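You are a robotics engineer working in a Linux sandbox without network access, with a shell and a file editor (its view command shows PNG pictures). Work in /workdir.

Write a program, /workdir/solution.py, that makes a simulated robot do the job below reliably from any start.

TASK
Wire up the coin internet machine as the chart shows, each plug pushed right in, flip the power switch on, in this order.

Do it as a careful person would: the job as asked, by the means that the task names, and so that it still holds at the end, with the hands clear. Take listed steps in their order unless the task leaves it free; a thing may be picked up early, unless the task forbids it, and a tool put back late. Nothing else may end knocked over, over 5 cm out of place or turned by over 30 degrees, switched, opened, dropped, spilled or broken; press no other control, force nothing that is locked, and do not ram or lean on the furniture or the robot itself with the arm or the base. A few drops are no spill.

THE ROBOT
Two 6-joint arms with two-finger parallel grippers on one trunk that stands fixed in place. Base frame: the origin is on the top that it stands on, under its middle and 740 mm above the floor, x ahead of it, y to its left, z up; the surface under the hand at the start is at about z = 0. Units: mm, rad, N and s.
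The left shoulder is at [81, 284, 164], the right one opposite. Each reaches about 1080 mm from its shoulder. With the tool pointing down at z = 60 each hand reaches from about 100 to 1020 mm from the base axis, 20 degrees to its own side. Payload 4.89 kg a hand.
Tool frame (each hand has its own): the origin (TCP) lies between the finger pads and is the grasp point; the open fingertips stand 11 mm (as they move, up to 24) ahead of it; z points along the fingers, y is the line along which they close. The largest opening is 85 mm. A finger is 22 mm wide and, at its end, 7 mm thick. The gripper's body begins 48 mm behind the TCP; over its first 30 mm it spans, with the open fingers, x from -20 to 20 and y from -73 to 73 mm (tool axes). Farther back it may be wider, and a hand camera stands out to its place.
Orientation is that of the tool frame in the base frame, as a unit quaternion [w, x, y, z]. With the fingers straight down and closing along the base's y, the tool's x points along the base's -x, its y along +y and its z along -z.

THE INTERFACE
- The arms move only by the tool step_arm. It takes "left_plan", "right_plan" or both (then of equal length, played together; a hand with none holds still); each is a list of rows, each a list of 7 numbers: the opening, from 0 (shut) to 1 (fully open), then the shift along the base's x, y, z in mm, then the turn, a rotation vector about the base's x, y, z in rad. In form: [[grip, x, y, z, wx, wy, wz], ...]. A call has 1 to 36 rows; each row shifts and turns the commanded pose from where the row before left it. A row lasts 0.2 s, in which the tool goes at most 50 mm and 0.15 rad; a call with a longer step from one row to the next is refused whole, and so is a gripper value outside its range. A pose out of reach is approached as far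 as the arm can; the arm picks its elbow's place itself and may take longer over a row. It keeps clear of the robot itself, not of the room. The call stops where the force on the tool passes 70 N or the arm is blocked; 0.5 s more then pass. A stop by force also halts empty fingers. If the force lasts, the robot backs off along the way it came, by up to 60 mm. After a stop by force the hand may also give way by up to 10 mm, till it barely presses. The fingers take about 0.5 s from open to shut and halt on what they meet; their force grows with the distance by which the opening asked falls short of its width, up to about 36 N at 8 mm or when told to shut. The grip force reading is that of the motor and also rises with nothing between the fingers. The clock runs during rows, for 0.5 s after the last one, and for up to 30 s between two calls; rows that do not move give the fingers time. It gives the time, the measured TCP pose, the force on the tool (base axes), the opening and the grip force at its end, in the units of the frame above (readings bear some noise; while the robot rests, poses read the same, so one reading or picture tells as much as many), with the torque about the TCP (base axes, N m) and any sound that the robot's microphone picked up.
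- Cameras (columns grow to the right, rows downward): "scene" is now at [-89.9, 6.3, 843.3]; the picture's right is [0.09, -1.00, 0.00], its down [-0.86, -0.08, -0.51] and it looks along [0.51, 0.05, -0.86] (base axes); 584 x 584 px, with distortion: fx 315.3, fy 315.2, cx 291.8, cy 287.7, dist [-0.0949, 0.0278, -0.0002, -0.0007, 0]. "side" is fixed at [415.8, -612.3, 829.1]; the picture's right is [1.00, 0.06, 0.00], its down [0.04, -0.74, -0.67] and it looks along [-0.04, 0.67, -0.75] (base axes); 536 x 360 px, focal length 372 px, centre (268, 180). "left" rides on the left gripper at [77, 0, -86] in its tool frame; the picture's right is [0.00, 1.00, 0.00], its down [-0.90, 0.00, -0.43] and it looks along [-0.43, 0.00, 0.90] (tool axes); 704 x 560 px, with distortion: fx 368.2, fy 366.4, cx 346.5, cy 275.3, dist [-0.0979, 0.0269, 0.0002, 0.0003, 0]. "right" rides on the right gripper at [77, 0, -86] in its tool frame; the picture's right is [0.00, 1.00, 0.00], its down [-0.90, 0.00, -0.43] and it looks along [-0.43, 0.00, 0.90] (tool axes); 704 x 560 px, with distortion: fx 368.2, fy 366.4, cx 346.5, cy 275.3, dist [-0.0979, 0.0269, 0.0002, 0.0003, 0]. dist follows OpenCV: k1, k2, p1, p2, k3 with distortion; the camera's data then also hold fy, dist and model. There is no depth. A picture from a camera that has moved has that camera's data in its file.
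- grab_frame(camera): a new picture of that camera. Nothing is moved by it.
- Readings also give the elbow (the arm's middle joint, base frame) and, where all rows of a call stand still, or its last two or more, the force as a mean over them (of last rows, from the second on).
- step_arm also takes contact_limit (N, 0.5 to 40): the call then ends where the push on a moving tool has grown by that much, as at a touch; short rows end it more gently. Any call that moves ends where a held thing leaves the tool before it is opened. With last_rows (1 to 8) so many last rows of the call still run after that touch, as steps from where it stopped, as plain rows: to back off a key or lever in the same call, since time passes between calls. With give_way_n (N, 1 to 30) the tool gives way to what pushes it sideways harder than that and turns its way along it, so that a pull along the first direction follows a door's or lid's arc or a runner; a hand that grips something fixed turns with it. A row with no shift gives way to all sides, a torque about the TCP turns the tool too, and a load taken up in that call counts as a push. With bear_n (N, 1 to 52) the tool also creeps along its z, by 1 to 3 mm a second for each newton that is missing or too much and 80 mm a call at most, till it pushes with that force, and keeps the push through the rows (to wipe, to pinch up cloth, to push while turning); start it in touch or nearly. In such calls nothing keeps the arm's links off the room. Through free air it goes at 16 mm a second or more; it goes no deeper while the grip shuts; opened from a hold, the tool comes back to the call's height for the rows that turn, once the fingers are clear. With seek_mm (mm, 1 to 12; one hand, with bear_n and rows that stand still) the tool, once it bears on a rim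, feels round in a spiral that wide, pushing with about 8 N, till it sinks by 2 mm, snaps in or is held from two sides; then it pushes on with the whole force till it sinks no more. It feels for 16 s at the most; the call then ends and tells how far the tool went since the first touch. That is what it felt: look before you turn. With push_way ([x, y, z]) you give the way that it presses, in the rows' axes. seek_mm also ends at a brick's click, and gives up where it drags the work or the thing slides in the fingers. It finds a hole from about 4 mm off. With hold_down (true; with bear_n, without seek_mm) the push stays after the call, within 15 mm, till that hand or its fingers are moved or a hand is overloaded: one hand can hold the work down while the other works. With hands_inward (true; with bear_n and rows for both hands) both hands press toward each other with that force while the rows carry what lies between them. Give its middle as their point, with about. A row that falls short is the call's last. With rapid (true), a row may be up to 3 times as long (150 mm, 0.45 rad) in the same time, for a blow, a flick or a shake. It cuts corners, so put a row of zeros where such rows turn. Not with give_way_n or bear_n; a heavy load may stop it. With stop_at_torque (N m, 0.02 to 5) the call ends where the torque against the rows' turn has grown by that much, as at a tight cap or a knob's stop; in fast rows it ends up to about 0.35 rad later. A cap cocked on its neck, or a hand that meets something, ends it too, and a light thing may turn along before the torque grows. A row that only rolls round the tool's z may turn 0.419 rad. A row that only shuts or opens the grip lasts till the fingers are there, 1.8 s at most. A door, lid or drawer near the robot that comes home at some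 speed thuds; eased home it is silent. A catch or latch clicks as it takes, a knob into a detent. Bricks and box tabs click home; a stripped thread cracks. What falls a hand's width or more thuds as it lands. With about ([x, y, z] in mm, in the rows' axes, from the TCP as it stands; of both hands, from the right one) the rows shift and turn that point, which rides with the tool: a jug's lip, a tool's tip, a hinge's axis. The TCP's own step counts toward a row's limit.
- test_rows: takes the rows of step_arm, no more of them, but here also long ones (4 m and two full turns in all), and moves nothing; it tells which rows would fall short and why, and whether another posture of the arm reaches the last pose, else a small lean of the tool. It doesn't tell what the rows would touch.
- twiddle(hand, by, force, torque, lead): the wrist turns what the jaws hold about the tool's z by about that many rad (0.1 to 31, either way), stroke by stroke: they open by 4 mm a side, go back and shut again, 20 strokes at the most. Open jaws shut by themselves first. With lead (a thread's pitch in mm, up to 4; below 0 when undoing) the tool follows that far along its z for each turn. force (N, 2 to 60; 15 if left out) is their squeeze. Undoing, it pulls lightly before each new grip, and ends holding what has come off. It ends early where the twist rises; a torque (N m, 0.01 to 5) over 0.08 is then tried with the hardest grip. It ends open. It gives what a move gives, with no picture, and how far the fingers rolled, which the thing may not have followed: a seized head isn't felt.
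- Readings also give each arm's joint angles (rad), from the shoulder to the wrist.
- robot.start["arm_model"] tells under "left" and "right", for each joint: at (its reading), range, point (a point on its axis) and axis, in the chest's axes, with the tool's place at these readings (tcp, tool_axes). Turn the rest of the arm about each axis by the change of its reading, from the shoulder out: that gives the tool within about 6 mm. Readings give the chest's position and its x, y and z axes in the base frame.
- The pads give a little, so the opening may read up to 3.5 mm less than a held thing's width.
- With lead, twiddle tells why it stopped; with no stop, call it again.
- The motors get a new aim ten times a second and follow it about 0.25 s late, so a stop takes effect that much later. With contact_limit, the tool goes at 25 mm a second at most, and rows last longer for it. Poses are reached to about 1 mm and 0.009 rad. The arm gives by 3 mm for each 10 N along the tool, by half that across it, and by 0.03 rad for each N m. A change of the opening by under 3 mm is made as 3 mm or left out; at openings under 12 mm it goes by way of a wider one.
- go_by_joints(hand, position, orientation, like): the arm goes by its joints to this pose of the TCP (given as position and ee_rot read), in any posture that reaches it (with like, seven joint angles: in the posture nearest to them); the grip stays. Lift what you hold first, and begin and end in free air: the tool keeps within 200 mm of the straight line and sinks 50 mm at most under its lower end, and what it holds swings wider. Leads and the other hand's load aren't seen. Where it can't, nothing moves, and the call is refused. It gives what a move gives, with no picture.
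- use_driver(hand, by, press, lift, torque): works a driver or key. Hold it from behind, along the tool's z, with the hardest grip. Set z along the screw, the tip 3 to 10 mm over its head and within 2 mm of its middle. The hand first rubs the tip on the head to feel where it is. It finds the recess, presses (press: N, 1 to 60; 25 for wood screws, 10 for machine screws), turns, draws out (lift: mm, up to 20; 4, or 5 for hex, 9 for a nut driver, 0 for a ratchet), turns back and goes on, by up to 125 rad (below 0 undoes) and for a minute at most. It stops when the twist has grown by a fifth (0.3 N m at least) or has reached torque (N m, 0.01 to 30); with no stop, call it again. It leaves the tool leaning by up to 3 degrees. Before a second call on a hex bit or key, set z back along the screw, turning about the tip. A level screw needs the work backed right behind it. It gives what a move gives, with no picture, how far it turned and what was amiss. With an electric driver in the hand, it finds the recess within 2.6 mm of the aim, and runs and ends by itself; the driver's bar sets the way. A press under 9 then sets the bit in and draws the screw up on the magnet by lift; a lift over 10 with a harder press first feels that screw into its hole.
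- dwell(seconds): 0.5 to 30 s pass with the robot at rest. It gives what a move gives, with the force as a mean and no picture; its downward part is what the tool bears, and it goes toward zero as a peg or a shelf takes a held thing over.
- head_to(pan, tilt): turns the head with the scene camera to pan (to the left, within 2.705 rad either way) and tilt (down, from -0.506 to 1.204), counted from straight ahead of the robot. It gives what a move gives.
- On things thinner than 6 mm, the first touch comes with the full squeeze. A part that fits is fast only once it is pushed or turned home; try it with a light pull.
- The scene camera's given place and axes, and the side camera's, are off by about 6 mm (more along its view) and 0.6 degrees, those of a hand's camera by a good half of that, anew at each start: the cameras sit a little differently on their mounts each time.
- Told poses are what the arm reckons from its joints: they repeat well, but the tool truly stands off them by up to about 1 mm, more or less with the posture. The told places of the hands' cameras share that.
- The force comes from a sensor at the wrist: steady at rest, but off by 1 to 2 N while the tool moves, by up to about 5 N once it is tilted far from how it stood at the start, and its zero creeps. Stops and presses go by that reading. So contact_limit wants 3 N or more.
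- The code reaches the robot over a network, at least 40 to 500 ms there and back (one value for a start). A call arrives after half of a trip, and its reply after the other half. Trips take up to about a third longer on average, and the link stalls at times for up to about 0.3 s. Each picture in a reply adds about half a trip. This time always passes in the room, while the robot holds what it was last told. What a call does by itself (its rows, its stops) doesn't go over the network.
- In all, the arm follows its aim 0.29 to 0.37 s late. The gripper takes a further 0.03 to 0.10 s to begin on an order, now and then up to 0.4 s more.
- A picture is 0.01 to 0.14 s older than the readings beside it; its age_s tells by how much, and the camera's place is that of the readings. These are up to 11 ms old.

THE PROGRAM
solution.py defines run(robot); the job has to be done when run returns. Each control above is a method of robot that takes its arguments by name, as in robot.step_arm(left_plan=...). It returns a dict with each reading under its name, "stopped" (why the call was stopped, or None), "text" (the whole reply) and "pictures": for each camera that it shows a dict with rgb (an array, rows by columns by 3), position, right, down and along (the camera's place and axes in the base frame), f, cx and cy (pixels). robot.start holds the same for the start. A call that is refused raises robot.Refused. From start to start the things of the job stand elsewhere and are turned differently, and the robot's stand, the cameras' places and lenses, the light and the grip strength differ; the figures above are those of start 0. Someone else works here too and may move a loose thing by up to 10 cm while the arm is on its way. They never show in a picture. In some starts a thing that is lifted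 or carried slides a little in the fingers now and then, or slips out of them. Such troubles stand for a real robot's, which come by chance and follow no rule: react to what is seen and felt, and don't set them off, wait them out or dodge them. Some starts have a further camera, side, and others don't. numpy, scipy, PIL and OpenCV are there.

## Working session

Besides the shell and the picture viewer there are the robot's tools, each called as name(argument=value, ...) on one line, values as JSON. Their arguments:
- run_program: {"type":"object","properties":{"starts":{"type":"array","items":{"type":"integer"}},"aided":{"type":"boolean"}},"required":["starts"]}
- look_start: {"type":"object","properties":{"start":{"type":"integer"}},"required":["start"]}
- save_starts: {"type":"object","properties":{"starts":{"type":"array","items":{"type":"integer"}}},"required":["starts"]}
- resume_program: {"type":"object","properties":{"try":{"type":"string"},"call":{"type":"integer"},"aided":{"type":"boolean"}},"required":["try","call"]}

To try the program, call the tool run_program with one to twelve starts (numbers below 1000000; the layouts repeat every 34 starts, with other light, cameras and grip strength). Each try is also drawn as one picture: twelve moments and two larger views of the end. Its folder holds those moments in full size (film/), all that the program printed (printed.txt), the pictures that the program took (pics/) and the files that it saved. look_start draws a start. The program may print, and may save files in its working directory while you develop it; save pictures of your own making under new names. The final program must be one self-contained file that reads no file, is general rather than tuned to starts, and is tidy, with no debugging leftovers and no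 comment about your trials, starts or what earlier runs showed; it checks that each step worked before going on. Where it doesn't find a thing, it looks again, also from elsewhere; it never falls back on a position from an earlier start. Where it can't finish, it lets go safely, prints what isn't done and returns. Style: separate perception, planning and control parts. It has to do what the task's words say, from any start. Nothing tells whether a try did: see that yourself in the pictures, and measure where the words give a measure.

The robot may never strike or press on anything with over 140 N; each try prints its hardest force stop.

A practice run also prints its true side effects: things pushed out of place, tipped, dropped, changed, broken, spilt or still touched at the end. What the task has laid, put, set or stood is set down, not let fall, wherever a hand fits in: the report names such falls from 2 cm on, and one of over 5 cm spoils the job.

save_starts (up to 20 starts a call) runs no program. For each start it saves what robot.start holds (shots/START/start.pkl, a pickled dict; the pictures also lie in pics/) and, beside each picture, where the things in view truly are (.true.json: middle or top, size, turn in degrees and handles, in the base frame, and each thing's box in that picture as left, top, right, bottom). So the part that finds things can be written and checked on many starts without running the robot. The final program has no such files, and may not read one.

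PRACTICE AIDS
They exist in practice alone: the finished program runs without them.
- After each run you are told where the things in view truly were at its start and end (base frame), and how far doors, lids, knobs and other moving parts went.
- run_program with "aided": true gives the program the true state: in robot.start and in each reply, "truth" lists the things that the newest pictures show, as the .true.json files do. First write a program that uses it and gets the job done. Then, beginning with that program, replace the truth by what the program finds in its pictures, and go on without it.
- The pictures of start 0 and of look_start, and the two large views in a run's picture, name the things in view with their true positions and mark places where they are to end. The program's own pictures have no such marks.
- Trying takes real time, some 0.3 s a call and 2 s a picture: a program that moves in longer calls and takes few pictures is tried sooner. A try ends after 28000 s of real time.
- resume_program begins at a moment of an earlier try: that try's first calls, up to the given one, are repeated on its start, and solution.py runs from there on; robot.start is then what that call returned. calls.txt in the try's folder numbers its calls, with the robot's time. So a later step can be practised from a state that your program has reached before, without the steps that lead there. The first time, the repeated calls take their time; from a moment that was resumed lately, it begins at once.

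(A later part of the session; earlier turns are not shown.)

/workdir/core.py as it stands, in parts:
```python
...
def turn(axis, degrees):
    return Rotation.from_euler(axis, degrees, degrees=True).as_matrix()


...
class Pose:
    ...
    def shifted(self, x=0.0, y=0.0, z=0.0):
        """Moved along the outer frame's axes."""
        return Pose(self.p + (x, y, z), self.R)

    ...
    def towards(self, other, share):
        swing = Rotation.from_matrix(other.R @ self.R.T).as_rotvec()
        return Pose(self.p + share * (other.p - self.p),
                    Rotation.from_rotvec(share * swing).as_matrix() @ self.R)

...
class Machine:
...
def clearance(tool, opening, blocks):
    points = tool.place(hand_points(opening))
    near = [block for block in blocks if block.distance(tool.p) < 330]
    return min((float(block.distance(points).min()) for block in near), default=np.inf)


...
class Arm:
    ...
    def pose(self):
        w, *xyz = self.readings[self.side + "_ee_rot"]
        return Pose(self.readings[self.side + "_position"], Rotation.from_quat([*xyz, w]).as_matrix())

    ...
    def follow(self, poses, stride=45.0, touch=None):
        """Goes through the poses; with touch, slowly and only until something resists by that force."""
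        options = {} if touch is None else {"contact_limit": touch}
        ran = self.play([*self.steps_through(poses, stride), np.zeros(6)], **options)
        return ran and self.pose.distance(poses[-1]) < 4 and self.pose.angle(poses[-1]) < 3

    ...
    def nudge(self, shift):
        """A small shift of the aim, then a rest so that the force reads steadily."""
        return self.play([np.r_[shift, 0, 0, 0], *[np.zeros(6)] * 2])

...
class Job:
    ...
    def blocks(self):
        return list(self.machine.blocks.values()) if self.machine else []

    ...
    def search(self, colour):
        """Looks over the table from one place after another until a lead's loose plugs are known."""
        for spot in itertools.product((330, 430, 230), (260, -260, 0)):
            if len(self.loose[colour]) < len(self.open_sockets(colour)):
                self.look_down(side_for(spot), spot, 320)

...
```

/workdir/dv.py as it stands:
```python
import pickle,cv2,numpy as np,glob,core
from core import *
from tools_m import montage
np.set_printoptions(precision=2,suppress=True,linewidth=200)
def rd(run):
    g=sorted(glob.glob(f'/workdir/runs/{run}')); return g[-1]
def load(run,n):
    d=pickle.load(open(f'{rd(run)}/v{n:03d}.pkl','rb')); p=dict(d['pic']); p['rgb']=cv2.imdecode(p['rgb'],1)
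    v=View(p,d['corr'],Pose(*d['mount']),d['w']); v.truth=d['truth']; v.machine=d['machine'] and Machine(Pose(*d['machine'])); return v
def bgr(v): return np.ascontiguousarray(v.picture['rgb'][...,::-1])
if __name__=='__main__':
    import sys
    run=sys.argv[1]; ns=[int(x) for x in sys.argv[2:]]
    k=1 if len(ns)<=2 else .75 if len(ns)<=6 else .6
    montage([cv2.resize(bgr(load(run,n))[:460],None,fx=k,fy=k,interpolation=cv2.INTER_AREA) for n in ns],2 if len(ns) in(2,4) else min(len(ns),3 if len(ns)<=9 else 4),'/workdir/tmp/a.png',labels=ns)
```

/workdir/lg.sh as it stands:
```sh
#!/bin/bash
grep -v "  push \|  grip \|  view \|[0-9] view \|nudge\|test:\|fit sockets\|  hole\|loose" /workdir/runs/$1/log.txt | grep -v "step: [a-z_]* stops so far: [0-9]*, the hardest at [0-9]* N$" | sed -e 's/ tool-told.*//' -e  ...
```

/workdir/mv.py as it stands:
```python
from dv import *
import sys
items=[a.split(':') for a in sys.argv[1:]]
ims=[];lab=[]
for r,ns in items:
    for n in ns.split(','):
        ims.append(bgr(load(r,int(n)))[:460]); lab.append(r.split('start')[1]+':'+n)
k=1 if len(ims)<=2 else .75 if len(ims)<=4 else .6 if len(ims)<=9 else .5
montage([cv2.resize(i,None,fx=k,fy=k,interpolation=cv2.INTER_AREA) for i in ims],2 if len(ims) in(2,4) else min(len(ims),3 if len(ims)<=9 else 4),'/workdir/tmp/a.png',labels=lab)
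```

View /workdir/tmp/a.png

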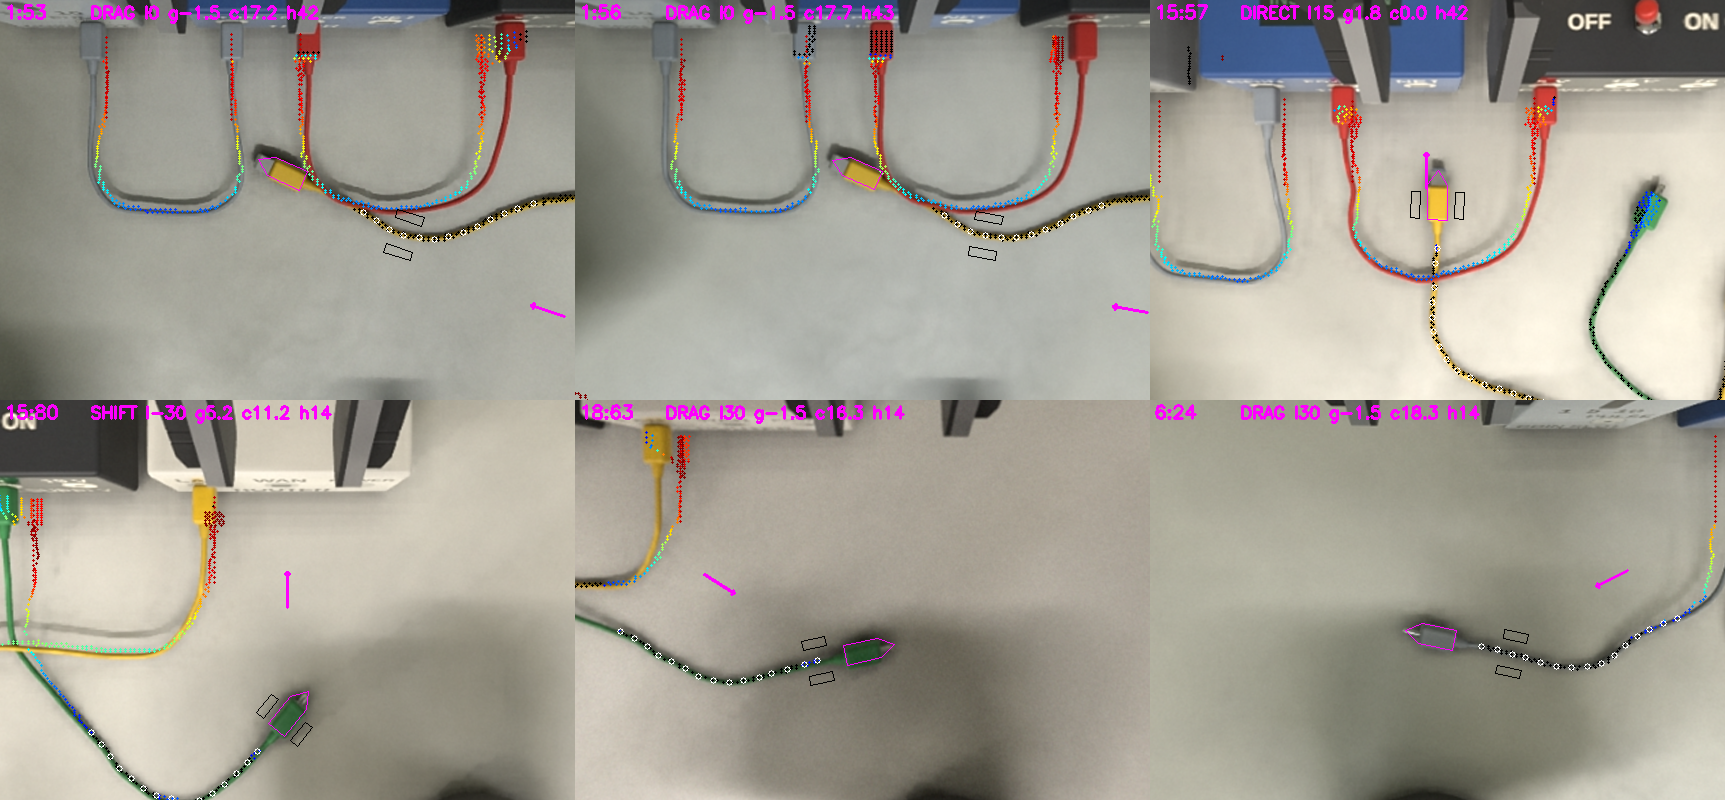

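run_program(starts=[1,15,20,22,23,24,26,29,30,31,32,33], aided=true)

```text
start 1: the program ran to its end; ended at 742 s after 489 calls; force stops 0; side effects: none; picture: runs/017_start1/film.png
truly, at the start (base frame, mm): grey lead middle [201.0, 304.0, 3.0]; grey plug middle [286.0, 379.0, 7.0], turned -83.0 degrees; grey plug middle [301.0, 250.0, 7.0], turned -83.0 degrees; red lead middle [254.0, -5.0, 3.0]; red plug middle [325.0, 86.0, 7.0], turned -75.0 degrees; red plug middle [360.0, -50.0, 7.0], turned -75.0 degrees; yellow lead middle [224.0, 6.0, 3.0]; yellow plug middle [313.0, 137.0, 7.0], turned -83.0 degrees; yellow plug middle [342.0, -101.0, 7.0], turned -83.0 degrees; green lead middle [226.0, -347.0, 3.0]; green plug middle [349.0, -288.0, 7.0], turned -108.0 degrees; green plug middle [289.0, -468.0, 7.0], turned -108.0 degrees; power switch middle [463.0, -107.0, 100.0], turned to -25.0 degrees (shut -25.0, open 25.0); wiring chart middle [667.0, -30.0, 163.0], turned -90.0 degrees
truly, at the end (base frame, mm): grey lead middle [324.0, 190.0, 23.0]; grey plug middle [416.0, 240.0, 40.0], turned -90.0 degrees; grey plug middle [416.0, 140.0, 40.0], turned -90.0 degrees; red lead middle [325.0, 13.0, 20.0]; red plug middle [414.0, 85.0, 40.0], turned -90.0 degrees; red plug middle [414.0, -60.0, 40.0], turned -90.0 degrees; yellow lead middle [323.0, -115.0, 20.0]; yellow plug middle [415.0, 30.0, 40.0], turned -90.0 degrees; yellow plug middle [415.0, -260.0, 40.0], turned -91.0 degrees; green lead middle [330.0, -242.0, 23.0]; green plug middle [414.0, -115.0, 40.0], turned -90.0 degrees; green plug middle [414.0, -370.0, 40.0], turned -90.0 degrees; power switch middle [463.0, -123.0, 100.0], turned to 24.9 degrees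 (shut -25.0, open 25.0)
truly, parts that move: power switch turns from -25 (shut) to 25 (open) degrees: -25 at the start, -25 to 24.9 on the way, 24.9 at the end
t=742 real=1118 shift-grey | aside-shift-gree | drag-yell | shift-gree | The machine is wired up and switched on.

start 15: the program ran to its end; ended at 879 s after 564 calls; force stops 0; side effects: none; picture: runs/017_start15/film.png
truly, at the start (base frame, mm): grey lead middle [281.0, 414.0, 3.0]; grey plug middle [391.0, 444.0, 7.0], turned -110.0 degrees; grey plug middle [347.0, 322.0, 7.0], turned -110.0 degrees; red lead middle [168.0, 182.0, 3.0]; red plug middle [259.0, 254.0, 7.0], turned -89.0 degrees; red plug middle [262.0, 114.0, 7.0], turned -89.0 degrees; yellow lead middle [138.0, -33.0, 4.0]; yellow plug middle [264.0, 62.0, 7.0], turned -102.0 degrees; yellow plug middle [216.0, -173.0, 7.0], turned -102.0 degrees; green lead middle [153.0, -141.0, 3.0]; green plug middle [283.0, -100.0, 7.0], turned -117.0 degrees; green plug middle [197.0, -270.0, 7.0], turned -117.0 degrees; power switch middle [413.0, -57.0, 100.0], turned to -25.0 degrees (shut -25.0, open 25.0); wiring chart middle [624.0, 62.0, 163.0], turned -91.0 degrees
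truly, at the end (base frame, mm): grey lead middle [273.0, 238.0, 22.0]; grey plug middle [366.0, 290.0, 40.0], turned -90.0 degrees; grey plug middle [366.0, 190.0, 40.0], turned -90.0 degrees; red lead middle [274.0, 66.0, 21.0]; red plug middle [364.0, 135.0, 40.0], turned -89.0 degrees; red plug middle [364.0, -10.0, 40.0], turned -90.0 degrees; yellow lead middle [275.0, -64.0, 16.0]; yellow plug middle [365.0, 80.0, 40.0], turned -90.0 degrees; yellow plug middle [365.0, -210.0, 40.0], turned -91.0 degrees; green lead middle [281.0, -192.0, 22.0]; green plug middle [364.0, -65.0, 40.0], turned -90.0 degrees; green plug middle [364.0, -320.0, 40.0], turned -90.0 degrees; power switch middle [413.0, -73.0, 100.0], turned to 24.9 degrees (shut -25.0, open 25.0)
truly, parts that move: power switch turns from -25 (shut) to 25 (open) degrees: -25 at the start, -25 to 24.9 on the way, 24.9 at the end
t=878 real=1330 drag-grey | drag-grey | shift-grey | drag-red | aside-shift-yell | drag-gree | drag-gree | The machine is wired up and switched on.

start 20: the program ran to its end; ended at 549 s after 419 calls; force stops 0; side effects: none; picture: runs/017_start20/film.png
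truly, at the start (base frame, mm): grey lead middle [217.0, 366.0, 3.0]; grey plug middle [300.0, 443.0, 7.0], turned -82.0 degrees; grey plug middle [318.0, 314.0, 7.0], turned -82.0 degrees; red lead middle [233.0, 105.0, 4.0]; red plug middle [347.0, 123.0, 7.0], turned -119.0 degrees; red plug middle [280.0, -1.0, 7.0], turned -118.0 degrees; yellow lead middle [193.0, -31.0, 3.0]; yellow plug middle [324.0, 64.0, 7.0], turned -102.0 degrees; yellow plug middle [265.0, -169.0, 7.0], turned -101.0 degrees; green lead middle [186.0, -226.0, 4.0]; green plug middle [270.0, -119.0, 7.0], turned -84.0 degrees; green plug middle [296.0, -308.0, 7.0], turned -82.0 degrees; power switch middle [463.0, -57.0, 100.0], turned to -25.0 degrees (shut -25.0, open 25.0); wiring chart middle [667.0, 20.0, 163.0], turned -90.0 degrees
truly, at the end (base frame, mm): grey lead middle [324.0, 240.0, 23.0]; grey plug middle [416.0, 290.0, 40.0], turned -90.0 degrees; grey plug middle [416.0, 190.0, 40.0], turned -90.0 degrees; red lead middle [324.0, 62.0, 23.0]; red plug middle [414.0, 135.0, 40.0], turned -90.0 degrees; red plug middle [414.0, -10.0, 40.0], turned -90.0 degrees; yellow lead middle [326.0, -65.0, 16.0]; yellow plug middle [415.0, 80.0, 40.0], turned -90.0 degrees; yellow plug middle [415.0, -210.0, 40.0], turned -90.0 degrees; green lead middle [330.0, -192.0, 24.0]; green plug middle [413.0, -65.0, 40.0], turned -90.0 degrees; green plug middle [414.0, -320.0, 40.0], turned -90.0 degrees; power switch middle [463.0, -73.0, 100.0], turned to 24.9 degrees (shut -25.0, open 25.0)
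truly, parts that move: power switch turns from -25 (shut) to 25 (open) degrees: -25 at the start, -25 to 24.9 on the way, 24.9 at the end
t=549 real=848 shift-grey | The machine is wired up and switched on.

start 22: the program ran to its end; ended at 589 s after 417 calls; force stops 0; side effects: none; picture: runs/017_start22/film.png
truly, at the start (base frame, mm): grey lead middle [142.0, 186.0, 3.0]; grey plug middle [183.0, 293.0, 7.0], turned -56.0 degrees; grey plug middle [256.0, 185.0, 7.0], turned -56.0 degrees; red lead middle [245.0, 104.0, 3.0]; red plug middle [362.0, 126.0, 7.0], turned -114.0 degrees; red plug middle [294.0, 3.0, 7.0], turned -113.0 degrees; yellow lead middle [197.0, -65.0, 4.0]; yellow plug middle [320.0, 44.0, 7.0], turned -93.0 degrees; yellow plug middle [282.0, -190.0, 7.0], turned -93.0 degrees; green lead middle [268.0, -242.0, 3.0]; green plug middle [373.0, -155.0, 7.0], turned -95.0 degrees; green plug middle [357.0, -345.0, 7.0], turned -95.0 degrees; power switch middle [463.0, -57.0, 100.0], turned to -25.0 degrees (shut -25.0, open 25.0); wiring chart middle [667.0, 20.0, 163.0], turned -90.0 degrees
truly, at the end (base frame, mm): grey lead middle [324.0, 241.0, 25.0]; grey plug middle [416.0, 290.0, 40.0], turned -90.0 degrees; grey plug middle [416.0, 190.0, 40.0], turned -90.0 degrees; red lead middle [325.0, 62.0, 21.0]; red plug middle [414.0, 135.0, 40.0], turned -90.0 degrees; red plug middle [414.0, -10.0, 40.0], turned -90.0 degrees; yellow lead middle [323.0, -65.0, 22.0]; yellow plug middle [415.0, 80.0, 40.0], turned -90.0 degrees; yellow plug middle [415.0, -210.0, 40.0], turned -90.0 degrees; green lead middle [330.0, -193.0, 23.0]; green plug middle [414.0, -65.0, 40.0], turned -90.0 degrees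; green plug middle [414.0, -320.0, 40.0], turned -90.0 degrees; power switch middle [463.0, -73.0, 100.0], turned to 24.9 degrees (shut -25.0, open 25.0)
truly, parts that move: power switch turns from -25 (shut) to 25 (open) degrees: -25 at the start, -25 to 24.9 on the way, 24.9 at the end
t=589 real=888 drag-grey | The machine is wired up and switched on.

start 23: the program ran to its end; ended at 630 s after 508 calls; force stops 0; side effects: none; picture: runs/017_start23/film.png
truly, at the start (base frame, mm): grey lead middle [280.0, 331.0, 3.0]; grey plug middle [322.0, 436.0, 7.0], turned -57.0 degrees; grey plug middle [393.0, 327.0, 7.0], turned -57.0 degrees; red lead middle [249.0, 251.0, 4.0]; red plug middle [363.0, 271.0, 7.0], turned -117.0 degrees; red plug middle [299.0, 146.0, 7.0], turned -117.0 degrees; yellow lead middle [229.0, -46.0, 3.0]; yellow plug middle [331.0, 76.0, 7.0], turned -89.0 degrees; yellow plug middle [335.0, -164.0, 7.0], turned -89.0 degrees; green lead middle [181.0, -142.0, 4.0]; green plug middle [315.0, -110.0, 7.0], turned -119.0 degrees; green plug middle [217.0, -272.0, 7.0], turned -122.0 degrees; power switch middle [463.0, -57.0, 100.0], turned to -25.0 degrees (shut -25.0, open 25.0); wiring chart middle [665.0, 27.0, 163.0], turned -91.0 degrees
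truly, at the end (base frame, mm): grey lead middle [324.0, 240.0, 24.0]; grey plug middle [416.0, 290.0, 40.0], turned -90.0 degrees; grey plug middle [416.0, 190.0, 40.0], turned -90.0 degrees; red lead middle [324.0, 63.0, 24.0]; red plug middle [414.0, 135.0, 40.0], turned -90.0 degrees; red plug middle [414.0, -10.0, 40.0], turned -90.0 degrees; yellow lead middle [326.0, -65.0, 15.0]; yellow plug middle [415.0, 80.0, 40.0], turned -90.0 degrees; yellow plug middle [415.0, -210.0, 40.0], turned -90.0 degrees; green lead middle [330.0, -191.0, 22.0]; green plug middle [414.0, -65.0, 40.0], turned -90.0 degrees; green plug middle [413.0, -320.0, 39.0], turned -90.0 degrees; power switch middle [463.0, -73.0, 100.0], turned to 24.9 degrees (shut -25.0, open 25.0)
truly, parts that move: power switch turns from -25 (shut) to 25 (open) degrees: -25 at the start, -25 to 24.9 on the way, 24.9 at the end
t=630 real=1005 aside-shift-red | aside-shift-red | shift-grey | drag-gree | The machine is wired up and switched on.

start 24: the program ran to its end; ended at 695 s after 458 calls; force stops 0; side effects: none; picture: runs/017_start24/film.png
truly, at the start (base frame, mm): grey lead middle [163.0, 280.0, 3.0]; grey plug middle [275.0, 296.0, 7.0], turned -117.0 degrees; grey plug middle [216.0, 180.0, 7.0], turned -117.0 degrees; red lead middle [193.0, -24.0, 4.0]; red plug middle [283.0, 48.0, 7.0], turned -88.0 degrees; red plug middle [287.0, -92.0, 7.0], turned -88.0 degrees; yellow lead middle [234.0, -123.0, 3.0]; yellow plug middle [367.0, -36.0, 7.0], turned -106.0 degrees; yellow plug middle [301.0, -267.0, 7.0], turned -106.0 degrees; green lead middle [232.0, -388.0, 3.0]; green plug middle [352.0, -325.0, 7.0], turned -107.0 degrees; green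 plug middle [298.0, -507.0, 7.0], turned -107.0 degrees; power switch middle [463.0, -157.0, 100.0], turned to -25.0 degrees (shut -25.0, open 25.0); wiring chart middle [676.0, -27.0, 163.0], turned -91.0 degrees
truly, at the end (base frame, mm): grey lead middle [324.0, 140.0, 23.0]; grey plug middle [416.0, 190.0, 40.0], turned -90.0 degrees; grey plug middle [416.0, 90.0, 40.0], turned -90.0 degrees; red lead middle [324.0, -38.0, 24.0]; red plug middle [414.0, 35.0, 40.0], turned -90.0 degrees; red plug middle [414.0, -110.0, 40.0], turned -90.0 degrees; yellow lead middle [326.0, -165.0, 16.0]; yellow plug middle [415.0, -20.0, 40.0], turned -90.0 degrees; yellow plug middle [415.0, -310.0, 40.0], turned -90.0 degrees; green lead middle [331.0, -292.0, 21.0]; green plug middle [414.0, -165.0, 40.0], turned -90.0 degrees; green plug middle [414.0, -420.0, 40.0], turned -90.0 degrees; power switch middle [463.0, -173.0, 100.0], turned to 24.9 degrees (shut -25.0, open 25.0)
truly, parts that move: power switch turns from -25 (shut) to 25 (open) degrees: -25 at the start, -25 to 24.9 on the way, 24.9 at the end
t=694 real=1030 the grey plug has slid in the fingers. | aside-shift-gree | shift-gree | The machine is wired up and switched on.

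start 26: the program ran to its end; ended at 846 s after 564 calls; force stops 0; side effects: none; picture: runs/017_start26/film.png
truly, at the start (base frame, mm): grey lead middle [254.0, 454.0, 3.0]; grey plug middle [368.0, 464.0, 7.0], turned -120.0 degrees; grey plug middle [302.0, 351.0, 7.0], turned -120.0 degrees; red lead middle [207.0, 87.0, 4.0]; red plug middle [300.0, 159.0, 7.0], turned -89.0 degrees; red plug middle [299.0, 19.0, 7.0], turned -88.0 degrees; yellow lead middle [214.0, -1.0, 3.0]; yellow plug middle [331.0, 107.0, 7.0], turned -96.0 degrees; yellow plug middle [305.0, -132.0, 7.0], turned -96.0 degrees; green lead middle [233.0, -380.0, 3.0]; green plug middle [333.0, -288.0, 7.0], turned -92.0 degrees; green plug middle [328.0, -478.0, 7.0], turned -92.0 degrees; power switch middle [413.0, -57.0, 100.0], turned to -25.0 degrees (shut -25.0, open 25.0); wiring chart middle [623.0, 72.0, 163.0], turned -89.0 degrees
truly, at the end (base frame, mm): grey lead middle [274.0, 240.0, 23.0]; grey plug middle [366.0, 290.0, 40.0], turned -90.0 degrees; grey plug middle [366.0, 190.0, 40.0], turned -90.0 degrees; red lead middle [274.0, 62.0, 26.0]; red plug middle [364.0, 135.0, 40.0], turned -90.0 degrees; red plug middle [364.0, -10.0, 40.0], turned -90.0 degrees; yellow lead middle [276.0, -65.0, 16.0]; yellow plug middle [365.0, 80.0, 40.0], turned -90.0 degrees; yellow plug middle [365.0, -210.0, 40.0], turned -90.0 degrees; green lead middle [280.0, -192.0, 24.0]; green plug middle [364.0, -65.0, 40.0], turned -90.0 degrees; green plug middle [364.0, -320.0, 40.0], turned -90.0 degrees; power switch middle [413.0, -73.0, 100.0], turned to 24.9 degrees (shut -25.0, open 25.0)
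truly, parts that move: power switch turns from -25 (shut) to 25 (open) degrees: -25 at the start, -25 to 24.9 on the way, 24.9 at the end
t=846 real=1205 aside-shift-red | drag-grey | shift-grey | shift-grey | shift-grey | aside-shift-yell | shift-gree | The machine is wired up and switched on.

start 29: the program ran to its end; ended at 895 s after 523 calls; force stops 0; side effects: none; picture: runs/017_start29/film.png
truly, at the start (base frame, mm): grey lead middle [316.0, 412.0, 3.0]; grey plug middle [421.0, 455.0, 7.0], turned -103.0 degrees; grey plug middle [393.0, 328.0, 7.0], turned -103.0 degrees; red lead middle [252.0, 210.0, 4.0]; red plug middle [366.0, 235.0, 7.0], turned -112.0 degrees; red plug middle [307.0, 109.0, 7.0], turned -115.0 degrees; yellow lead middle [210.0, 104.0, 3.0]; yellow plug middle [357.0, 167.0, 7.0], turned -115.0 degrees; yellow plug middle [254.0, -50.0, 7.0], turned -116.0 degrees; green lead middle [236.0, -277.0, 3.0]; green plug middle [368.0, -246.0, 7.0], turned -121.0 degrees; green plug middle [271.0, -409.0, 7.0], turned -121.0 degrees; power switch middle [463.0, -57.0, 100.0], turned to -25.0 degrees (shut -25.0, open 25.0); wiring chart middle [667.0, 20.0, 163.0], turned -90.0 degrees
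truly, at the end (base frame, mm): grey lead middle [324.0, 240.0, 22.0]; grey plug middle [416.0, 290.0, 40.0], turned -90.0 degrees; grey plug middle [416.0, 190.0, 40.0], turned -90.0 degrees; red lead middle [325.0, 63.0, 21.0]; red plug middle [414.0, 135.0, 40.0], turned -90.0 degrees; red plug middle [414.0, -10.0, 40.0], turned -90.0 degrees; yellow lead middle [324.0, -65.0, 21.0]; yellow plug middle [415.0, 80.0, 40.0], turned -90.0 degrees; yellow plug middle [415.0, -210.0, 40.0], turned -90.0 degrees; green lead middle [330.0, -193.0, 22.0]; green plug middle [414.0, -65.0, 40.0], turned -89.0 degrees; green plug middle [414.0, -320.0, 40.0], turned -90.0 degrees; power switch middle [463.0, -73.0, 100.0], turned to 24.9 degrees (shut -25.0, open 25.0)
truly, parts that move: power switch turns from -25 (shut) to 25 (open) degrees: -25 at the start, -25 to 24.9 on the way, 24.9 at the end
t=894 real=1301 aside-shift-red | aside-shift-red | aside-shift-yell | drag-grey | aside-shift-gree | shift-gree | The machine is wired up and switched on.

start 30: the program ran to its end; ended at 644 s after 437 calls; force stops 0; side effects: none; picture: runs/017_start30/film.png
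truly, at the start (base frame, mm): grey lead middle [155.0, 244.0, 3.0]; grey plug middle [243.0, 315.0, 7.0], turned -86.0 degrees; grey plug middle [252.0, 185.0, 7.0], turned -86.0 degrees; red lead middle [210.0, 110.0, 4.0]; red plug middle [325.0, 126.0, 7.0], turned -119.0 degrees; red plug middle [256.0, 4.0, 7.0], turned -119.0 degrees; yellow lead middle [227.0, -28.0, 3.0]; yellow plug middle [351.0, 71.0, 7.0], turned -100.0 degrees; yellow plug middle [308.0, -165.0, 7.0], turned -100.0 degrees; green lead middle [222.0, -376.0, 3.0]; green plug middle [284.0, -255.0, 7.0], turned -71.0 degrees; green plug middle [345.0, -435.0, 7.0], turned -71.0 degrees; power switch middle [463.0, -57.0, 100.0], turned to -25.0 degrees (shut -25.0, open 25.0); wiring chart middle [669.0, 35.0, 163.0], turned -91.0 degrees
truly, at the end (base frame, mm): grey lead middle [324.0, 239.0, 23.0]; grey plug middle [416.0, 290.0, 40.0], turned -90.0 degrees; grey plug middle [416.0, 190.0, 40.0], turned -90.0 degrees; red lead middle [323.0, 62.0, 27.0]; red plug middle [414.0, 135.0, 40.0], turned -90.0 degrees; red plug middle [413.0, -10.0, 41.0], turned -90.0 degrees; yellow lead middle [326.0, -65.0, 15.0]; yellow plug middle [415.0, 80.0, 40.0], turned -90.0 degrees; yellow plug middle [415.0, -210.0, 40.0], turned -90.0 degrees; green lead middle [330.0, -192.0, 24.0]; green plug middle [414.0, -65.0, 40.0], turned -90.0 degrees; green plug middle [414.0, -320.0, 40.0], turned -90.0 degrees; power switch middle [463.0, -73.0, 100.0], turned to 24.9 degrees (shut -25.0, open 25.0)
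truly, parts that move: power switch turns from -25 (shut) to 25 (open) degrees: -25 at the start, -25 to 24.9 on the way, 24.9 at the end
t=644 real=966 drag-grey | the grey plug has slid in the fingers. | The machine is wired up and switched on.

start 31: the program ran to its end; ended at 640 s after 487 calls; force stops 0; side effects: none; picture: runs/017_start31/film.png
truly, at the start (base frame, mm): grey lead middle [299.0, 423.0, 3.0]; grey plug middle [410.0, 447.0, 7.0], turned -113.0 degrees; grey plug middle [359.0, 327.0, 7.0], turned -113.0 degrees; red lead middle [219.0, 208.0, 3.0]; red plug middle [334.0, 217.0, 7.0], turned -123.0 degrees; red plug middle [258.0, 99.0, 7.0], turned -123.0 degrees; yellow lead middle [257.0, -47.0, 3.0]; yellow plug middle [347.0, 101.0, 7.0], turned -82.0 degrees; yellow plug middle [380.0, -137.0, 7.0], turned -82.0 degrees; green lead middle [158.0, -172.0, 4.0]; green plug middle [269.0, -93.0, 7.0], turned -98.0 degrees; green plug middle [240.0, -281.0, 7.0], turned -99.0 degrees; power switch middle [463.0, -57.0, 100.0], turned to -25.0 degrees (shut -25.0, open 25.0); wiring chart middle [672.0, 7.0, 163.0], turned -89.0 degrees
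truly, at the end (base frame, mm): grey lead middle [324.0, 239.0, 23.0]; grey plug middle [416.0, 290.0, 40.0], turned -90.0 degrees; grey plug middle [416.0, 190.0, 40.0], turned -90.0 degrees; red lead middle [324.0, 62.0, 23.0]; red plug middle [414.0, 135.0, 40.0], turned -90.0 degrees; red plug middle [414.0, -10.0, 40.0], turned -90.0 degrees; yellow lead middle [318.0, -74.0, 19.0]; yellow plug middle [415.0, 80.0, 40.0], turned -90.0 degrees; yellow plug middle [415.0, -210.0, 40.0], turned -90.0 degrees; green lead middle [329.0, -193.0, 27.0]; green plug middle [414.0, -65.0, 40.0], turned -89.0 degrees; green plug middle [414.0, -320.0, 40.0], turned -90.0 degrees; power switch middle [463.0, -73.0, 100.0], turned to 24.9 degrees (shut -25.0, open 25.0)
truly, parts that move: power switch turns from -25 (shut) to 25 (open) degrees: -25 at the start, -25 to 24.9 on the way, 24.9 at the end
t=640 real=1003 aside-shift-red | aside-shift-red | drag-grey | aside-shift-yell | shift-gree | The machine is wired up and switched on.

start 32: the program ran to its end; ended at 698 s after 493 calls; force stops 0; side effects: none; picture: runs/017_start32/film.png
truly, at the start (base frame, mm): grey lead middle [296.0, 364.0, 3.0]; grey plug middle [337.0, 470.0, 7.0], turned -56.0 degrees; grey plug middle [409.0, 362.0, 7.0], turned -56.0 degrees; red lead middle [266.0, 221.0, 3.0]; red plug middle [368.0, 275.0, 7.0], turned -99.0 degrees; red plug middle [346.0, 136.0, 7.0], turned -99.0 degrees; yellow lead middle [233.0, -61.0, 3.0]; yellow plug middle [329.0, 65.0, 7.0], turned -86.0 degrees; yellow plug middle [345.0, -174.0, 7.0], turned -86.0 degrees; green lead middle [235.0, -276.0, 3.0]; green plug middle [278.0, -147.0, 7.0], turned -63.0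 degrees; green plug middle [365.0, -316.0, 7.0], turned -63.0 degrees; power switch middle [463.0, -57.0, 100.0], turned to -25.0 degrees (shut -25.0, open 25.0); wiring chart middle [667.0, 9.0, 163.0], turned -89.0 degrees
truly, at the end (base frame, mm): grey lead middle [324.0, 240.0, 23.0]; grey plug middle [416.0, 290.0, 40.0], turned -90.0 degrees; grey plug middle [416.0, 190.0, 40.0], turned -90.0 degrees; red lead middle [324.0, 62.0, 25.0]; red plug middle [414.0, 135.0, 40.0], turned -90.0 degrees; red plug middle [413.0, -10.0, 41.0], turned -90.0 degrees; yellow lead middle [326.0, -65.0, 16.0]; yellow plug middle [415.0, 80.0, 40.0], turned -90.0 degrees; yellow plug middle [415.0, -210.0, 40.0], turned -90.0 degrees; green lead middle [330.0, -192.0, 24.0]; green plug middle [414.0, -65.0, 40.0], turned -90.0 degrees; green plug middle [414.0, -320.0, 40.0], turned -90.0 degrees; power switch middle [463.0, -73.0, 100.0], turned to 24.9 degrees (shut -25.0, open 25.0)
truly, parts that move: power switch turns from -25 (shut) to 25 (open) degrees: -25 at the start, -25 to 24.9 on the way, 24.9 at the end
t=698 real=1057 aside-shift-red | aside-shift-red | drag-grey | drag-grey | shift-grey | The machine is wired up and switched on.

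start 33: the program ran to its end; ended at 821 s after 571 calls; force stops 1, the hardest at 92 N; side effects: none; picture: runs/017_start33/film.png
truly, at the start (base frame, mm): grey lead middle [107.0, 239.0, 4.0]; grey plug middle [213.0, 292.0, 7.0], turned -95.0 degrees; grey plug middle [185.0, 155.0, 7.0], turned -103.0 degrees; red lead middle [149.0, 132.0, 3.0]; red plug middle [240.0, 204.0, 7.0], turned -89.0 degrees; red plug middle [243.0, 64.0, 7.0], turned -89.0 degrees; yellow lead middle [136.0, -66.0, 3.0]; yellow plug middle [271.0, 17.0, 7.0], turned -107.0 degrees; yellow plug middle [200.0, -212.0, 7.0], turned -107.0 degrees; green lead middle [191.0, -252.0, 3.0]; green plug middle [317.0, -200.0, 7.0], turned -112.0 degrees; green plug middle [247.0, -377.0, 7.0], turned -112.0 degrees; power switch middle [413.0, -107.0, 100.0], turned to -25.0 degrees (shut -25.0, open 25.0); wiring chart middle [617.0, -37.0, 163.0], turned -89.0 degrees
truly, at the end (base frame, mm): grey lead middle [273.0, 191.0, 25.0]; grey plug middle [366.0, 240.0, 40.0], turned -90.0 degrees; grey plug middle [366.0, 140.0, 40.0], turned -90.0 degrees; red lead middle [274.0, 13.0, 21.0]; red plug middle [363.0, 85.0, 39.0], turned -90.0 degrees; red plug middle [364.0, -60.0, 40.0], turned -90.0 degrees; yellow lead middle [275.0, -115.0, 16.0]; yellow plug middle [365.0, 30.0, 40.0], turned -90.0 degrees; yellow plug middle [365.0, -260.0, 40.0], turned -91.0 degrees; green lead middle [281.0, -241.0, 21.0]; green plug middle [364.0, -115.0, 40.0], turned -90.0 degrees; green plug middle [364.0, -370.0, 40.0], turned -90.0 degrees; power switch middle [413.0, -124.0, 100.0], turned to 25.0 degrees (shut -25.0, open 25.0)
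truly, parts that move: power switch turns from -25 (shut) to 25 (open) degrees: -25 at the start, -25 to 25 on the way, 25 at the end
t=821 real=1276 drag-grey | drag-red | drag-gree | shift-gree | the lead is held back. | shift-gree | shift-gree | The machine is wired up and switched on.
```

```bash
cd /workdir; cp core.py core_v5.py; ./lg.sh 017_start33 200 | grep -B9 -A6 "92 N" | head -30; for s in 24 30; do ./lg.sh 017_start$s 170 | grep -B7 "has slid" | head -8; grep -B9 "has slid" runs/017_start$s/log.txt | grep view | head -1 | cut -c1-60; done
```

```text
 607.7 c409   took w 2.8 in tool [-1.4 -0.  20.9] F [0.  0.  0.7] z 26.9
 628.6 c421   around v67 green router POWER z 7.0 pitch 0  course 31 TRUE d[-1.  -0.4  0. ] h-0 tilt90 z[0.0, 14.0]
 628.6 c432 GRASP v67 green [ 254. -351.] -48 -> router POWER  right SHIFT l-30 s-19 g1.8 o28  cost 13.0 h14  spot [ 298. -359.] 0
 647.6 c440   took w 16.1 in tool [-16.3   0.1  15.8] F [-0.4 -0.6  0.4] z 28.8
 648.7 c441    step: right right hand out of reach, approached as far as the arm can: row 1 (row 1: the arm would meet the robot's body; short by 6.0 mm and 0.0 rad)
 655.6 c444 PRINT Trying again: the lead is held back.
 664.8 c453   around v71 green router POWER z 7.0 pitch 0  course 31 TRUE d[-0.9 -0.2  0. ] h-0 tilt90 z[0.0, 14.0]
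 664.8 c464 GRASP v71 green [ 254. -352.] -48 -> router POWER  right SHIFT l-30 s-19 g1.8 o28  cost 17.5 h14  spot [ 298. -359.] 0
 683.0 c472   took w 16.1 in tool [-15.3  -0.   14.7] F [-0.3  0.2  0.9] z 27.4
 686.7 c473    step: right stopped in row 11 (right hand): the force on the tool passed its limit at 92 N (the readings are from after the stop); the commanded pose is now the measured one
 686.7 c473    stop at right [ 292.2 -357.9   34.9] h-0 F [-1.5  0.7  3.9] {'contact_limit': 9}
 700.8 c484   around v75 green router POWER z 7.0 pitch 0  course 31 TRUE d[-1.3  0.6  0. ] h-0 tilt90 z[0.0, 14.0]
 700.8 c490 GRASP v75 green [ 300. -361.] -27 -> router POWER  right SHIFT l-15 s-2 g1.8 o28  cost 11.7 h14  spot [ 322. -367.] 0
 716.2 c498   took w 16.1 in tool [-1.6 -0.2 20.5] F [0.  0.2 0. ] z 27.2
 733.0 c510   around v79 green router POWER z 7.0 pitch 0  course 31 TRUE d[-1.2  0.8  0. ] h-1 tilt90 z[0.0, 14.0]
 733.0 c511 GRASP v79 green [ 327. -367.] -22 -> router POWER  right DIRECT l0 s-7 g1.8 o28  cost 2.1 h42  
  92.0 c63     step: left_ heard: snap
  99.5 c68    pushed True snap True
 114.0 c79    around v16 grey coin PULSE z 7.0 pitch 0  course 31 TRUE d[-0.  -1.7  0. ] h-1 tilt90 z[0.0, 14.0]
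 114.0 c80  GRASP v16 grey [280. 290.] 60 -> coin PULSE  left DIRECT l15 s-2 g1.8 o28  cost 0.0 h42  
 129.3 c89    held fit grey d [-2.2  1.3  0. ] q0.63 TRUE d[ 1.6 -1.4  0. ] h-0 tilt90 z[0.0, 14.0]
 129.3 c89    took w 16.1 in tool [ 0.5  1.3 22.1] F [1.  0.3 0. ] z 28.2
 138.4 c91    held fit grey d [ 3.2 -0.1  0. ] q0.78 TRUE d[ 0.2 -1.7  0.3] h1 tilt90 z[33.0, 47.0]
 151.3 c95  PRINT Trying again: the grey plug has slid in the fingers.
 129.3 c89  view 20 left [275.8 282.5  28.2] w 16.1 tool-tol
 125.7 c88    took w 2.3 in tool [-1.3  1.2 24. ] F [1.1 0.8 0.8] z 27.1
 145.0 c100   around v20 grey coin PULSE z 7.0 pitch 0  course 31 TRUE d[ 2.1 -1.6  0. ] h-3 tilt90 z[0.0, 14.0]
 145.0 c101 GRASP v20 grey [276. 291.] 56 -> coin PULSE  left DIRECT l15 s-2 g1.8 o28  cost 0.2 h42  
 154.3 c105    step: left_ left hand out of reach, approached as far as the arm can: row 6 (row 6: the arm would meet the robot's body; short by 3.0 mm and 0.0 rad)
 159.8 c110   held fit grey d [-3.2 -0.1  0. ] q0.57 TRUE d[ 5.  -0.4 -0. ] h-1 tilt90 z[0.0, 14.0]
 159.8 c110   took w 16.0 in tool [-0.3 -0.1 25.1] F [0.8 0.2 1.3] z 31.1
 167.4 c112   held fit grey d [ 4.3  0.3 -0. ] q0.65 TRUE d[-0.6  0.   0.7] h-0 tilt90 z[32.0, 47.0]
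 179.3 c116 PRINT Trying again: the grey plug has slid in the fingers.
 159.8 c110 view 24 left [272.1 282.6  31.1] w 16.0 tool-tol
```

```bash
cd /workdir; grep -B14 -A12 "at 92 N (the" runs/017_start33/log.txt | cut -c1-200 | grep -v test: ; grep "^47[0-5]\b" runs/017_start33/calls.txt | cut -c1-900; python mv.py 017_start33:71,74,75 017_start24:20 017_start30:24 015_start19:32
```

```text
 664.8 c464 GRASP v71 green [ 254. -352.] -48 -> router POWER  right plug to free spot l-30 s-19 g1.8 o28  cost 17.5 h14  spot [ 298. -359.] 0
 671.6 c466 view 74 right [ 264.4 -363.3   95. ] w 28.0 tool-told [1.  0.2 0.3]
 678.9 c469     grip 19.5 w 19.9 F [-0.6  0.2  0.8]
 680.2 c470     grip 16.0 w 16.1 F [-0.4  0.1  0.9]
 681.8 c471     grip 13.0 w 16.1 F [-0.4  0.2  0.7]
 683.0 c472     grip 0.0 w 16.1 F [-0.3  0.2  0.9]
 683.0 c472   took w 16.1 in tool [-15.3  -0.   14.7] F [-0.3  0.2  0.9] z 27.4
 686.7 c473    step: right stopped in row 11 (right hand): the force on the tool passed its limit at 92 N (the readings are from after the stop); the commanded pose is now the measured one
 686.7 c473    stop at right [ 292.2 -357.9   34.9] h-0 F [-1.5  0.7  3.9] {'contact_limit': 9}
 688.7 c474     grip 23.0 w 22.8 F [-0.7  0.2  0.1]
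 694.6 c478 view 75 right [ 364.7 -339.   265.3] w 28.0 tool-told [0.3 0.2 0.2]
 694.6 c478   loose gree [ 300. -361.] -27
 697.7 c481 view 76 right [ 294.8 -199.4  265. ] w 28.0 tool-told [0.  0.1 0.2]
 700.8 c484 view 77 right [ 294.6 -479.   265. ] w 28.0 tool-told [0.3 0.2 0.1]
 700.8 c484   around v75 green router POWER z 7.0 pitch 0  course 31 TRUE d[-1.3  0.6  0. ] h-0 tilt90 z[0.0, 14.0]
470 680.2 s step_arm
471 681.8 s step_arm
472 683.0 s step_arm
473 686.7 s step_arm
474 688.7 s step_arm
475 692.4 s step_arm
```

View /workdir/tmp/a.png

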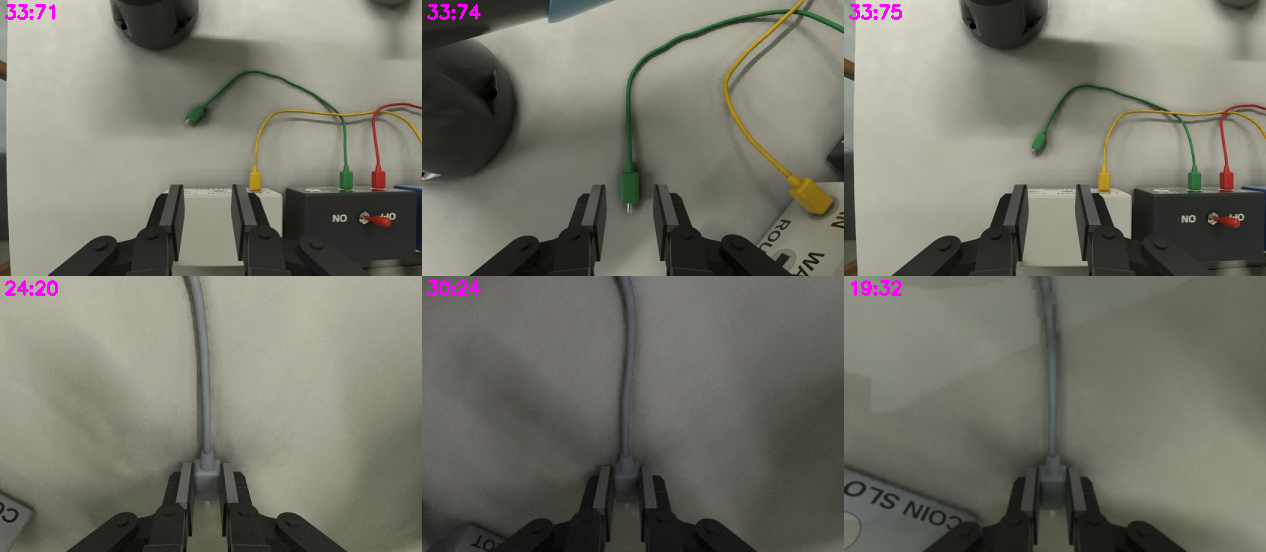

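```bash
cd /workdir; cat > t_held.py <<'EOF'
import re,glob,numpy as np,collections
np.set_printoptions(precision=1,suppress=True,linewidth=200)
D=collections.defaultdict(list)
for f in glob.glob('runs/01[57]*/log.txt'):
    L=open(f).read().split('\n')
    for i,l in enumerate(L):
        m=re.search(r'held fit (\w+) d \[([^\]]*)\] q([\d.]+) TRUE d\[([^\]]*)\]',l)
        if m:
            d,t=(np.array(m.group(k).split(),float) for k in(2,4))
            if abs(t).max()<15: D[m.group(1),'take' if 'took' in L[i+1] else 'front'].append((*d[:2],float(m.group(3)),*t[:2]))
for k in sorted(D):
    a=np.array(D[k]); g=a[a[:,2]>.4]
    print(k,len(a),'q',np.percentile(a[:,2],[0,10,50])*100,'| fit err x',np.percentile(g[:,3],[0,10,50,90,100]),'| prior err x',np.percentile(a[:,3]+a[:,0],[0,10,50,90,100]),'| y fit sd %.2f prior sd %.2f'%(g[:,4].std(),(a[:,4]+a[:,1]).std()))
EOF
python t_held.py
cat > solution.py <<'EOF'
import sys; sys.path.insert(0,'/workdir')
from core import *
np.set_printoptions(precision=1,suppress=True)
def run(robot):
    r=dict(robot.start)
    class A(Arm):
        def __init__(s): s.robot,s.side,s.readings,s.opening=robot,'right',r,0.0
    a=A(); start=a.pose; print(start.p,start.heading)
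    goal=Pose((292.2,-357.9,34.9),turn('z',-start.heading)@start.R); up=start.shifted(z=7)
    a.follow([up],stride=20,touch=9)
    for k in range(1,11):
        ok=a.follow([up.towards(goal,k/9)],stride=20,touch=9)
        print(k,ok,a.pose.p,a.force,a.width,r['stopped'])
    robot.head_to(pan=-0.7,tilt=1.0)
    for c in('scene','side','right'):
        try: cv2.imwrite(c+'_x.png',np.asarray(robot.grab_frame(camera=c)['pictures'][c]['rgb'])[...,::-1])
        except Exception as e: print(c,e)
    print(r['right_joint angles'])
EOF
```

```text
('green', 'front') 46 q [80. 84. 87.] | fit err x [-1.5 -0.9  0.5  1.5  1.9] | prior err x [-1.2 -0.8  0.4  1.4  1.7] | y fit sd 1.21 prior sd 1.19
('green', 'take') 46 q [85. 86. 88.] | fit err x [-1.4 -0.7  0.2  1.3  2. ] | prior err x [-1.2 -0.9  0.3  1.2  1.9] | y fit sd 1.26 prior sd 0.71
('grey', 'front') 53 q [ 0. 62. 71.] | fit err x [-2.1 -1.5 -0.4  0.9  1.5] | prior err x [-1.1 -0.8  0.6  1.9  3.7] | y fit sd 0.97 prior sd 0.95
('grey', 'take') 51 q [44. 63. 71.] | fit err x [-1.4 -0.6  0.7  1.8  5. ] | prior err x [-0.9 -0.6  0.7  1.5  1.8] | y fit sd 0.85 prior sd 0.52
('red', 'front') 48 q [87.  89.7 92. ] | fit err x [-1.3 -0.8  0.2  1.3  2.1] | prior err x [-1.3 -0.6  0.4  1.4  2.1] | y fit sd 1.07 prior sd 1.05
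('red', 'take') 48 q [83.  86.7 91. ] | fit err x [-1.1 -0.7  0.5  1.5  1.8] | prior err x [-1.5 -0.9  0.3  1.2  1.5] | y fit sd 1.09 prior sd 0.59
('yellow', 'front') 48 q [79.  86.7 91. ] | fit err x [-1.  -0.5  0.6  1.6  4.7] | prior err x [-1.2 -0.3  0.6  1.7  4.7] | y fit sd 1.02 prior sd 1.03
('yellow', 'take') 48 q [82.  88.  90.5] | fit err x [-1.  -0.6  0.6  1.7  4. ] | prior err x [-1.6 -0.7  0.5  1.6  2.3] | y fit sd 1.12 prior sd 0.56
```

resume_program(try="017_start33", call=472, aided=true)

```text
start 33: the program ran to its end; ended at 700 s after 15 calls; force stops 0; side effects: net green lead b is still touched; picture: runs/018_start33/film.png
truly, at the start (base frame, mm): grey lead middle [107.0, 239.0, 4.0]; grey plug middle [213.0, 292.0, 7.0], turned -95.0 degrees; grey plug middle [185.0, 155.0, 7.0], turned -103.0 degrees; red lead middle [149.0, 132.0, 3.0]; red plug middle [240.0, 204.0, 7.0], turned -89.0 degrees; red plug middle [243.0, 64.0, 7.0], turned -89.0 degrees; yellow lead middle [136.0, -66.0, 3.0]; yellow plug middle [271.0, 17.0, 7.0], turned -107.0 degrees; yellow plug middle [200.0, -212.0, 7.0], turned -107.0 degrees; green lead middle [191.0, -252.0, 3.0]; green plug middle [317.0, -200.0, 7.0], turned -112.0 degrees; green plug middle [247.0, -377.0, 7.0], turned -112.0 degrees; power switch middle [413.0, -107.0, 100.0], turned to -25.0 degrees (shut -25.0, open 25.0); wiring chart middle [617.0, -37.0, 163.0], turned -89.0 degrees
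truly, at the end (base frame, mm): grey lead middle [273.0, 191.0, 25.0]; grey plug middle [366.0, 240.0, 40.0], turned -90.0 degrees; grey plug middle [366.0, 140.0, 40.0], turned -90.0 degrees; red lead middle [274.0, 13.0, 22.0]; red plug middle [363.0, 85.0, 39.0], turned -90.0 degrees; red plug middle [364.0, -60.0, 40.0], turned -90.0 degrees; yellow lead middle [273.0, -115.0, 21.0]; yellow plug middle [365.0, 30.0, 40.0], turned -90.0 degrees; yellow plug middle [365.0, -260.0, 40.0], turned -91.0 degrees; green lead middle [251.0, -230.0, 11.0]; green plug middle [364.0, -115.0, 40.0], turned -90.0 degrees; green plug middle [302.0, -359.0, 15.0], turned -85.0 degrees; power switch middle [413.0, -107.0, 100.0], turned to -25.0 degrees (shut -25.0, open 25.0)
truly, parts that move: power switch turns from -25 (shut) to 25 (open) degrees: -25 at the start, -25 to -25 on the way, -25 at the end
[ 249.6 -347.6   27.6] -46.85639163436475
1 True [ 253.7 -348.5   35.3] [-1.5 -0.2 -0.5] 16.1 None
2 True [ 259.7 -349.4   34.4] [-0.3  0.1  0.5] 16.1 None
3 True [ 263.6 -351.3   34.4] [-0.9  0.3  0.1] 16.1 None
4 True [ 268.4 -352.6   35. ] [-1.6 -0.1  0.5] 16.1 None
5 True [ 273.6 -352.8   34.8] [ 0.1 -0.1  0.2] 16.1 None
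6 True [ 277.6 -355.    34.7] [-1.2  0.4  0.4] 16.1 None
7 True [ 283.2 -356.    35.1] [-1.3  0.7  0.1] 16.1 None
8 True [ 287.4 -356.6   34.6] [-1.5  0.6 -0.6] 16.1 None
9 True [ 292.2 -357.7   35.2] [-1.4  0.9 -0.5] 16.1 None
10 True [ 297.1 -358.9   35.3] [-0.9  0.8 -0.5] 16.1 None
[-0.168, -0.009, 0.0, 2.435, 1.916, 1.712, -0.22]
```

```bash
cd /workdir; cat > solution.py <<'EOF'
import sys; sys.path.insert(0,'/workdir')
from core import *
np.set_printoptions(precision=1,suppress=True)
def run(robot):
    r=dict(robot.start)
    class A(Arm):
        def __init__(s): s.robot,s.side,s.readings,s.opening=robot,'right',r,0.0
    a=A(); start=a.pose; M=Machine(Pose((378,-115,0)))
    goal=Pose((292.2,-357.9,34.9),turn('z',-start.heading)@start.R); up=start.shifted(z=7)
    a.follow([up,goal],stride=20,touch=9)
    for k in range(12):
        a.nudge(np.array([0,0,-1.]))
        print(k,a.pose.p,a.force,np.array(r['right_torque'])*100,r['stopped'],{n:round(clearance(a.pose,16.0,[b]),1) for n,b in M.blocks.items() if n in('router','right antenna')})
        if np.linalg.norm(a.force)>9: break
    robot.head_to(pan=-0.75,tilt=0.95)
    for c in('scene','side'):
        try: cv2.imwrite(c+'_x.png',np.asarray(robot.grab_frame(camera=c)['pictures'][c]['rgb'])[...,::-1])
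        except Exception as e: print(c,e)
EOF
```

```text
(no output)
```

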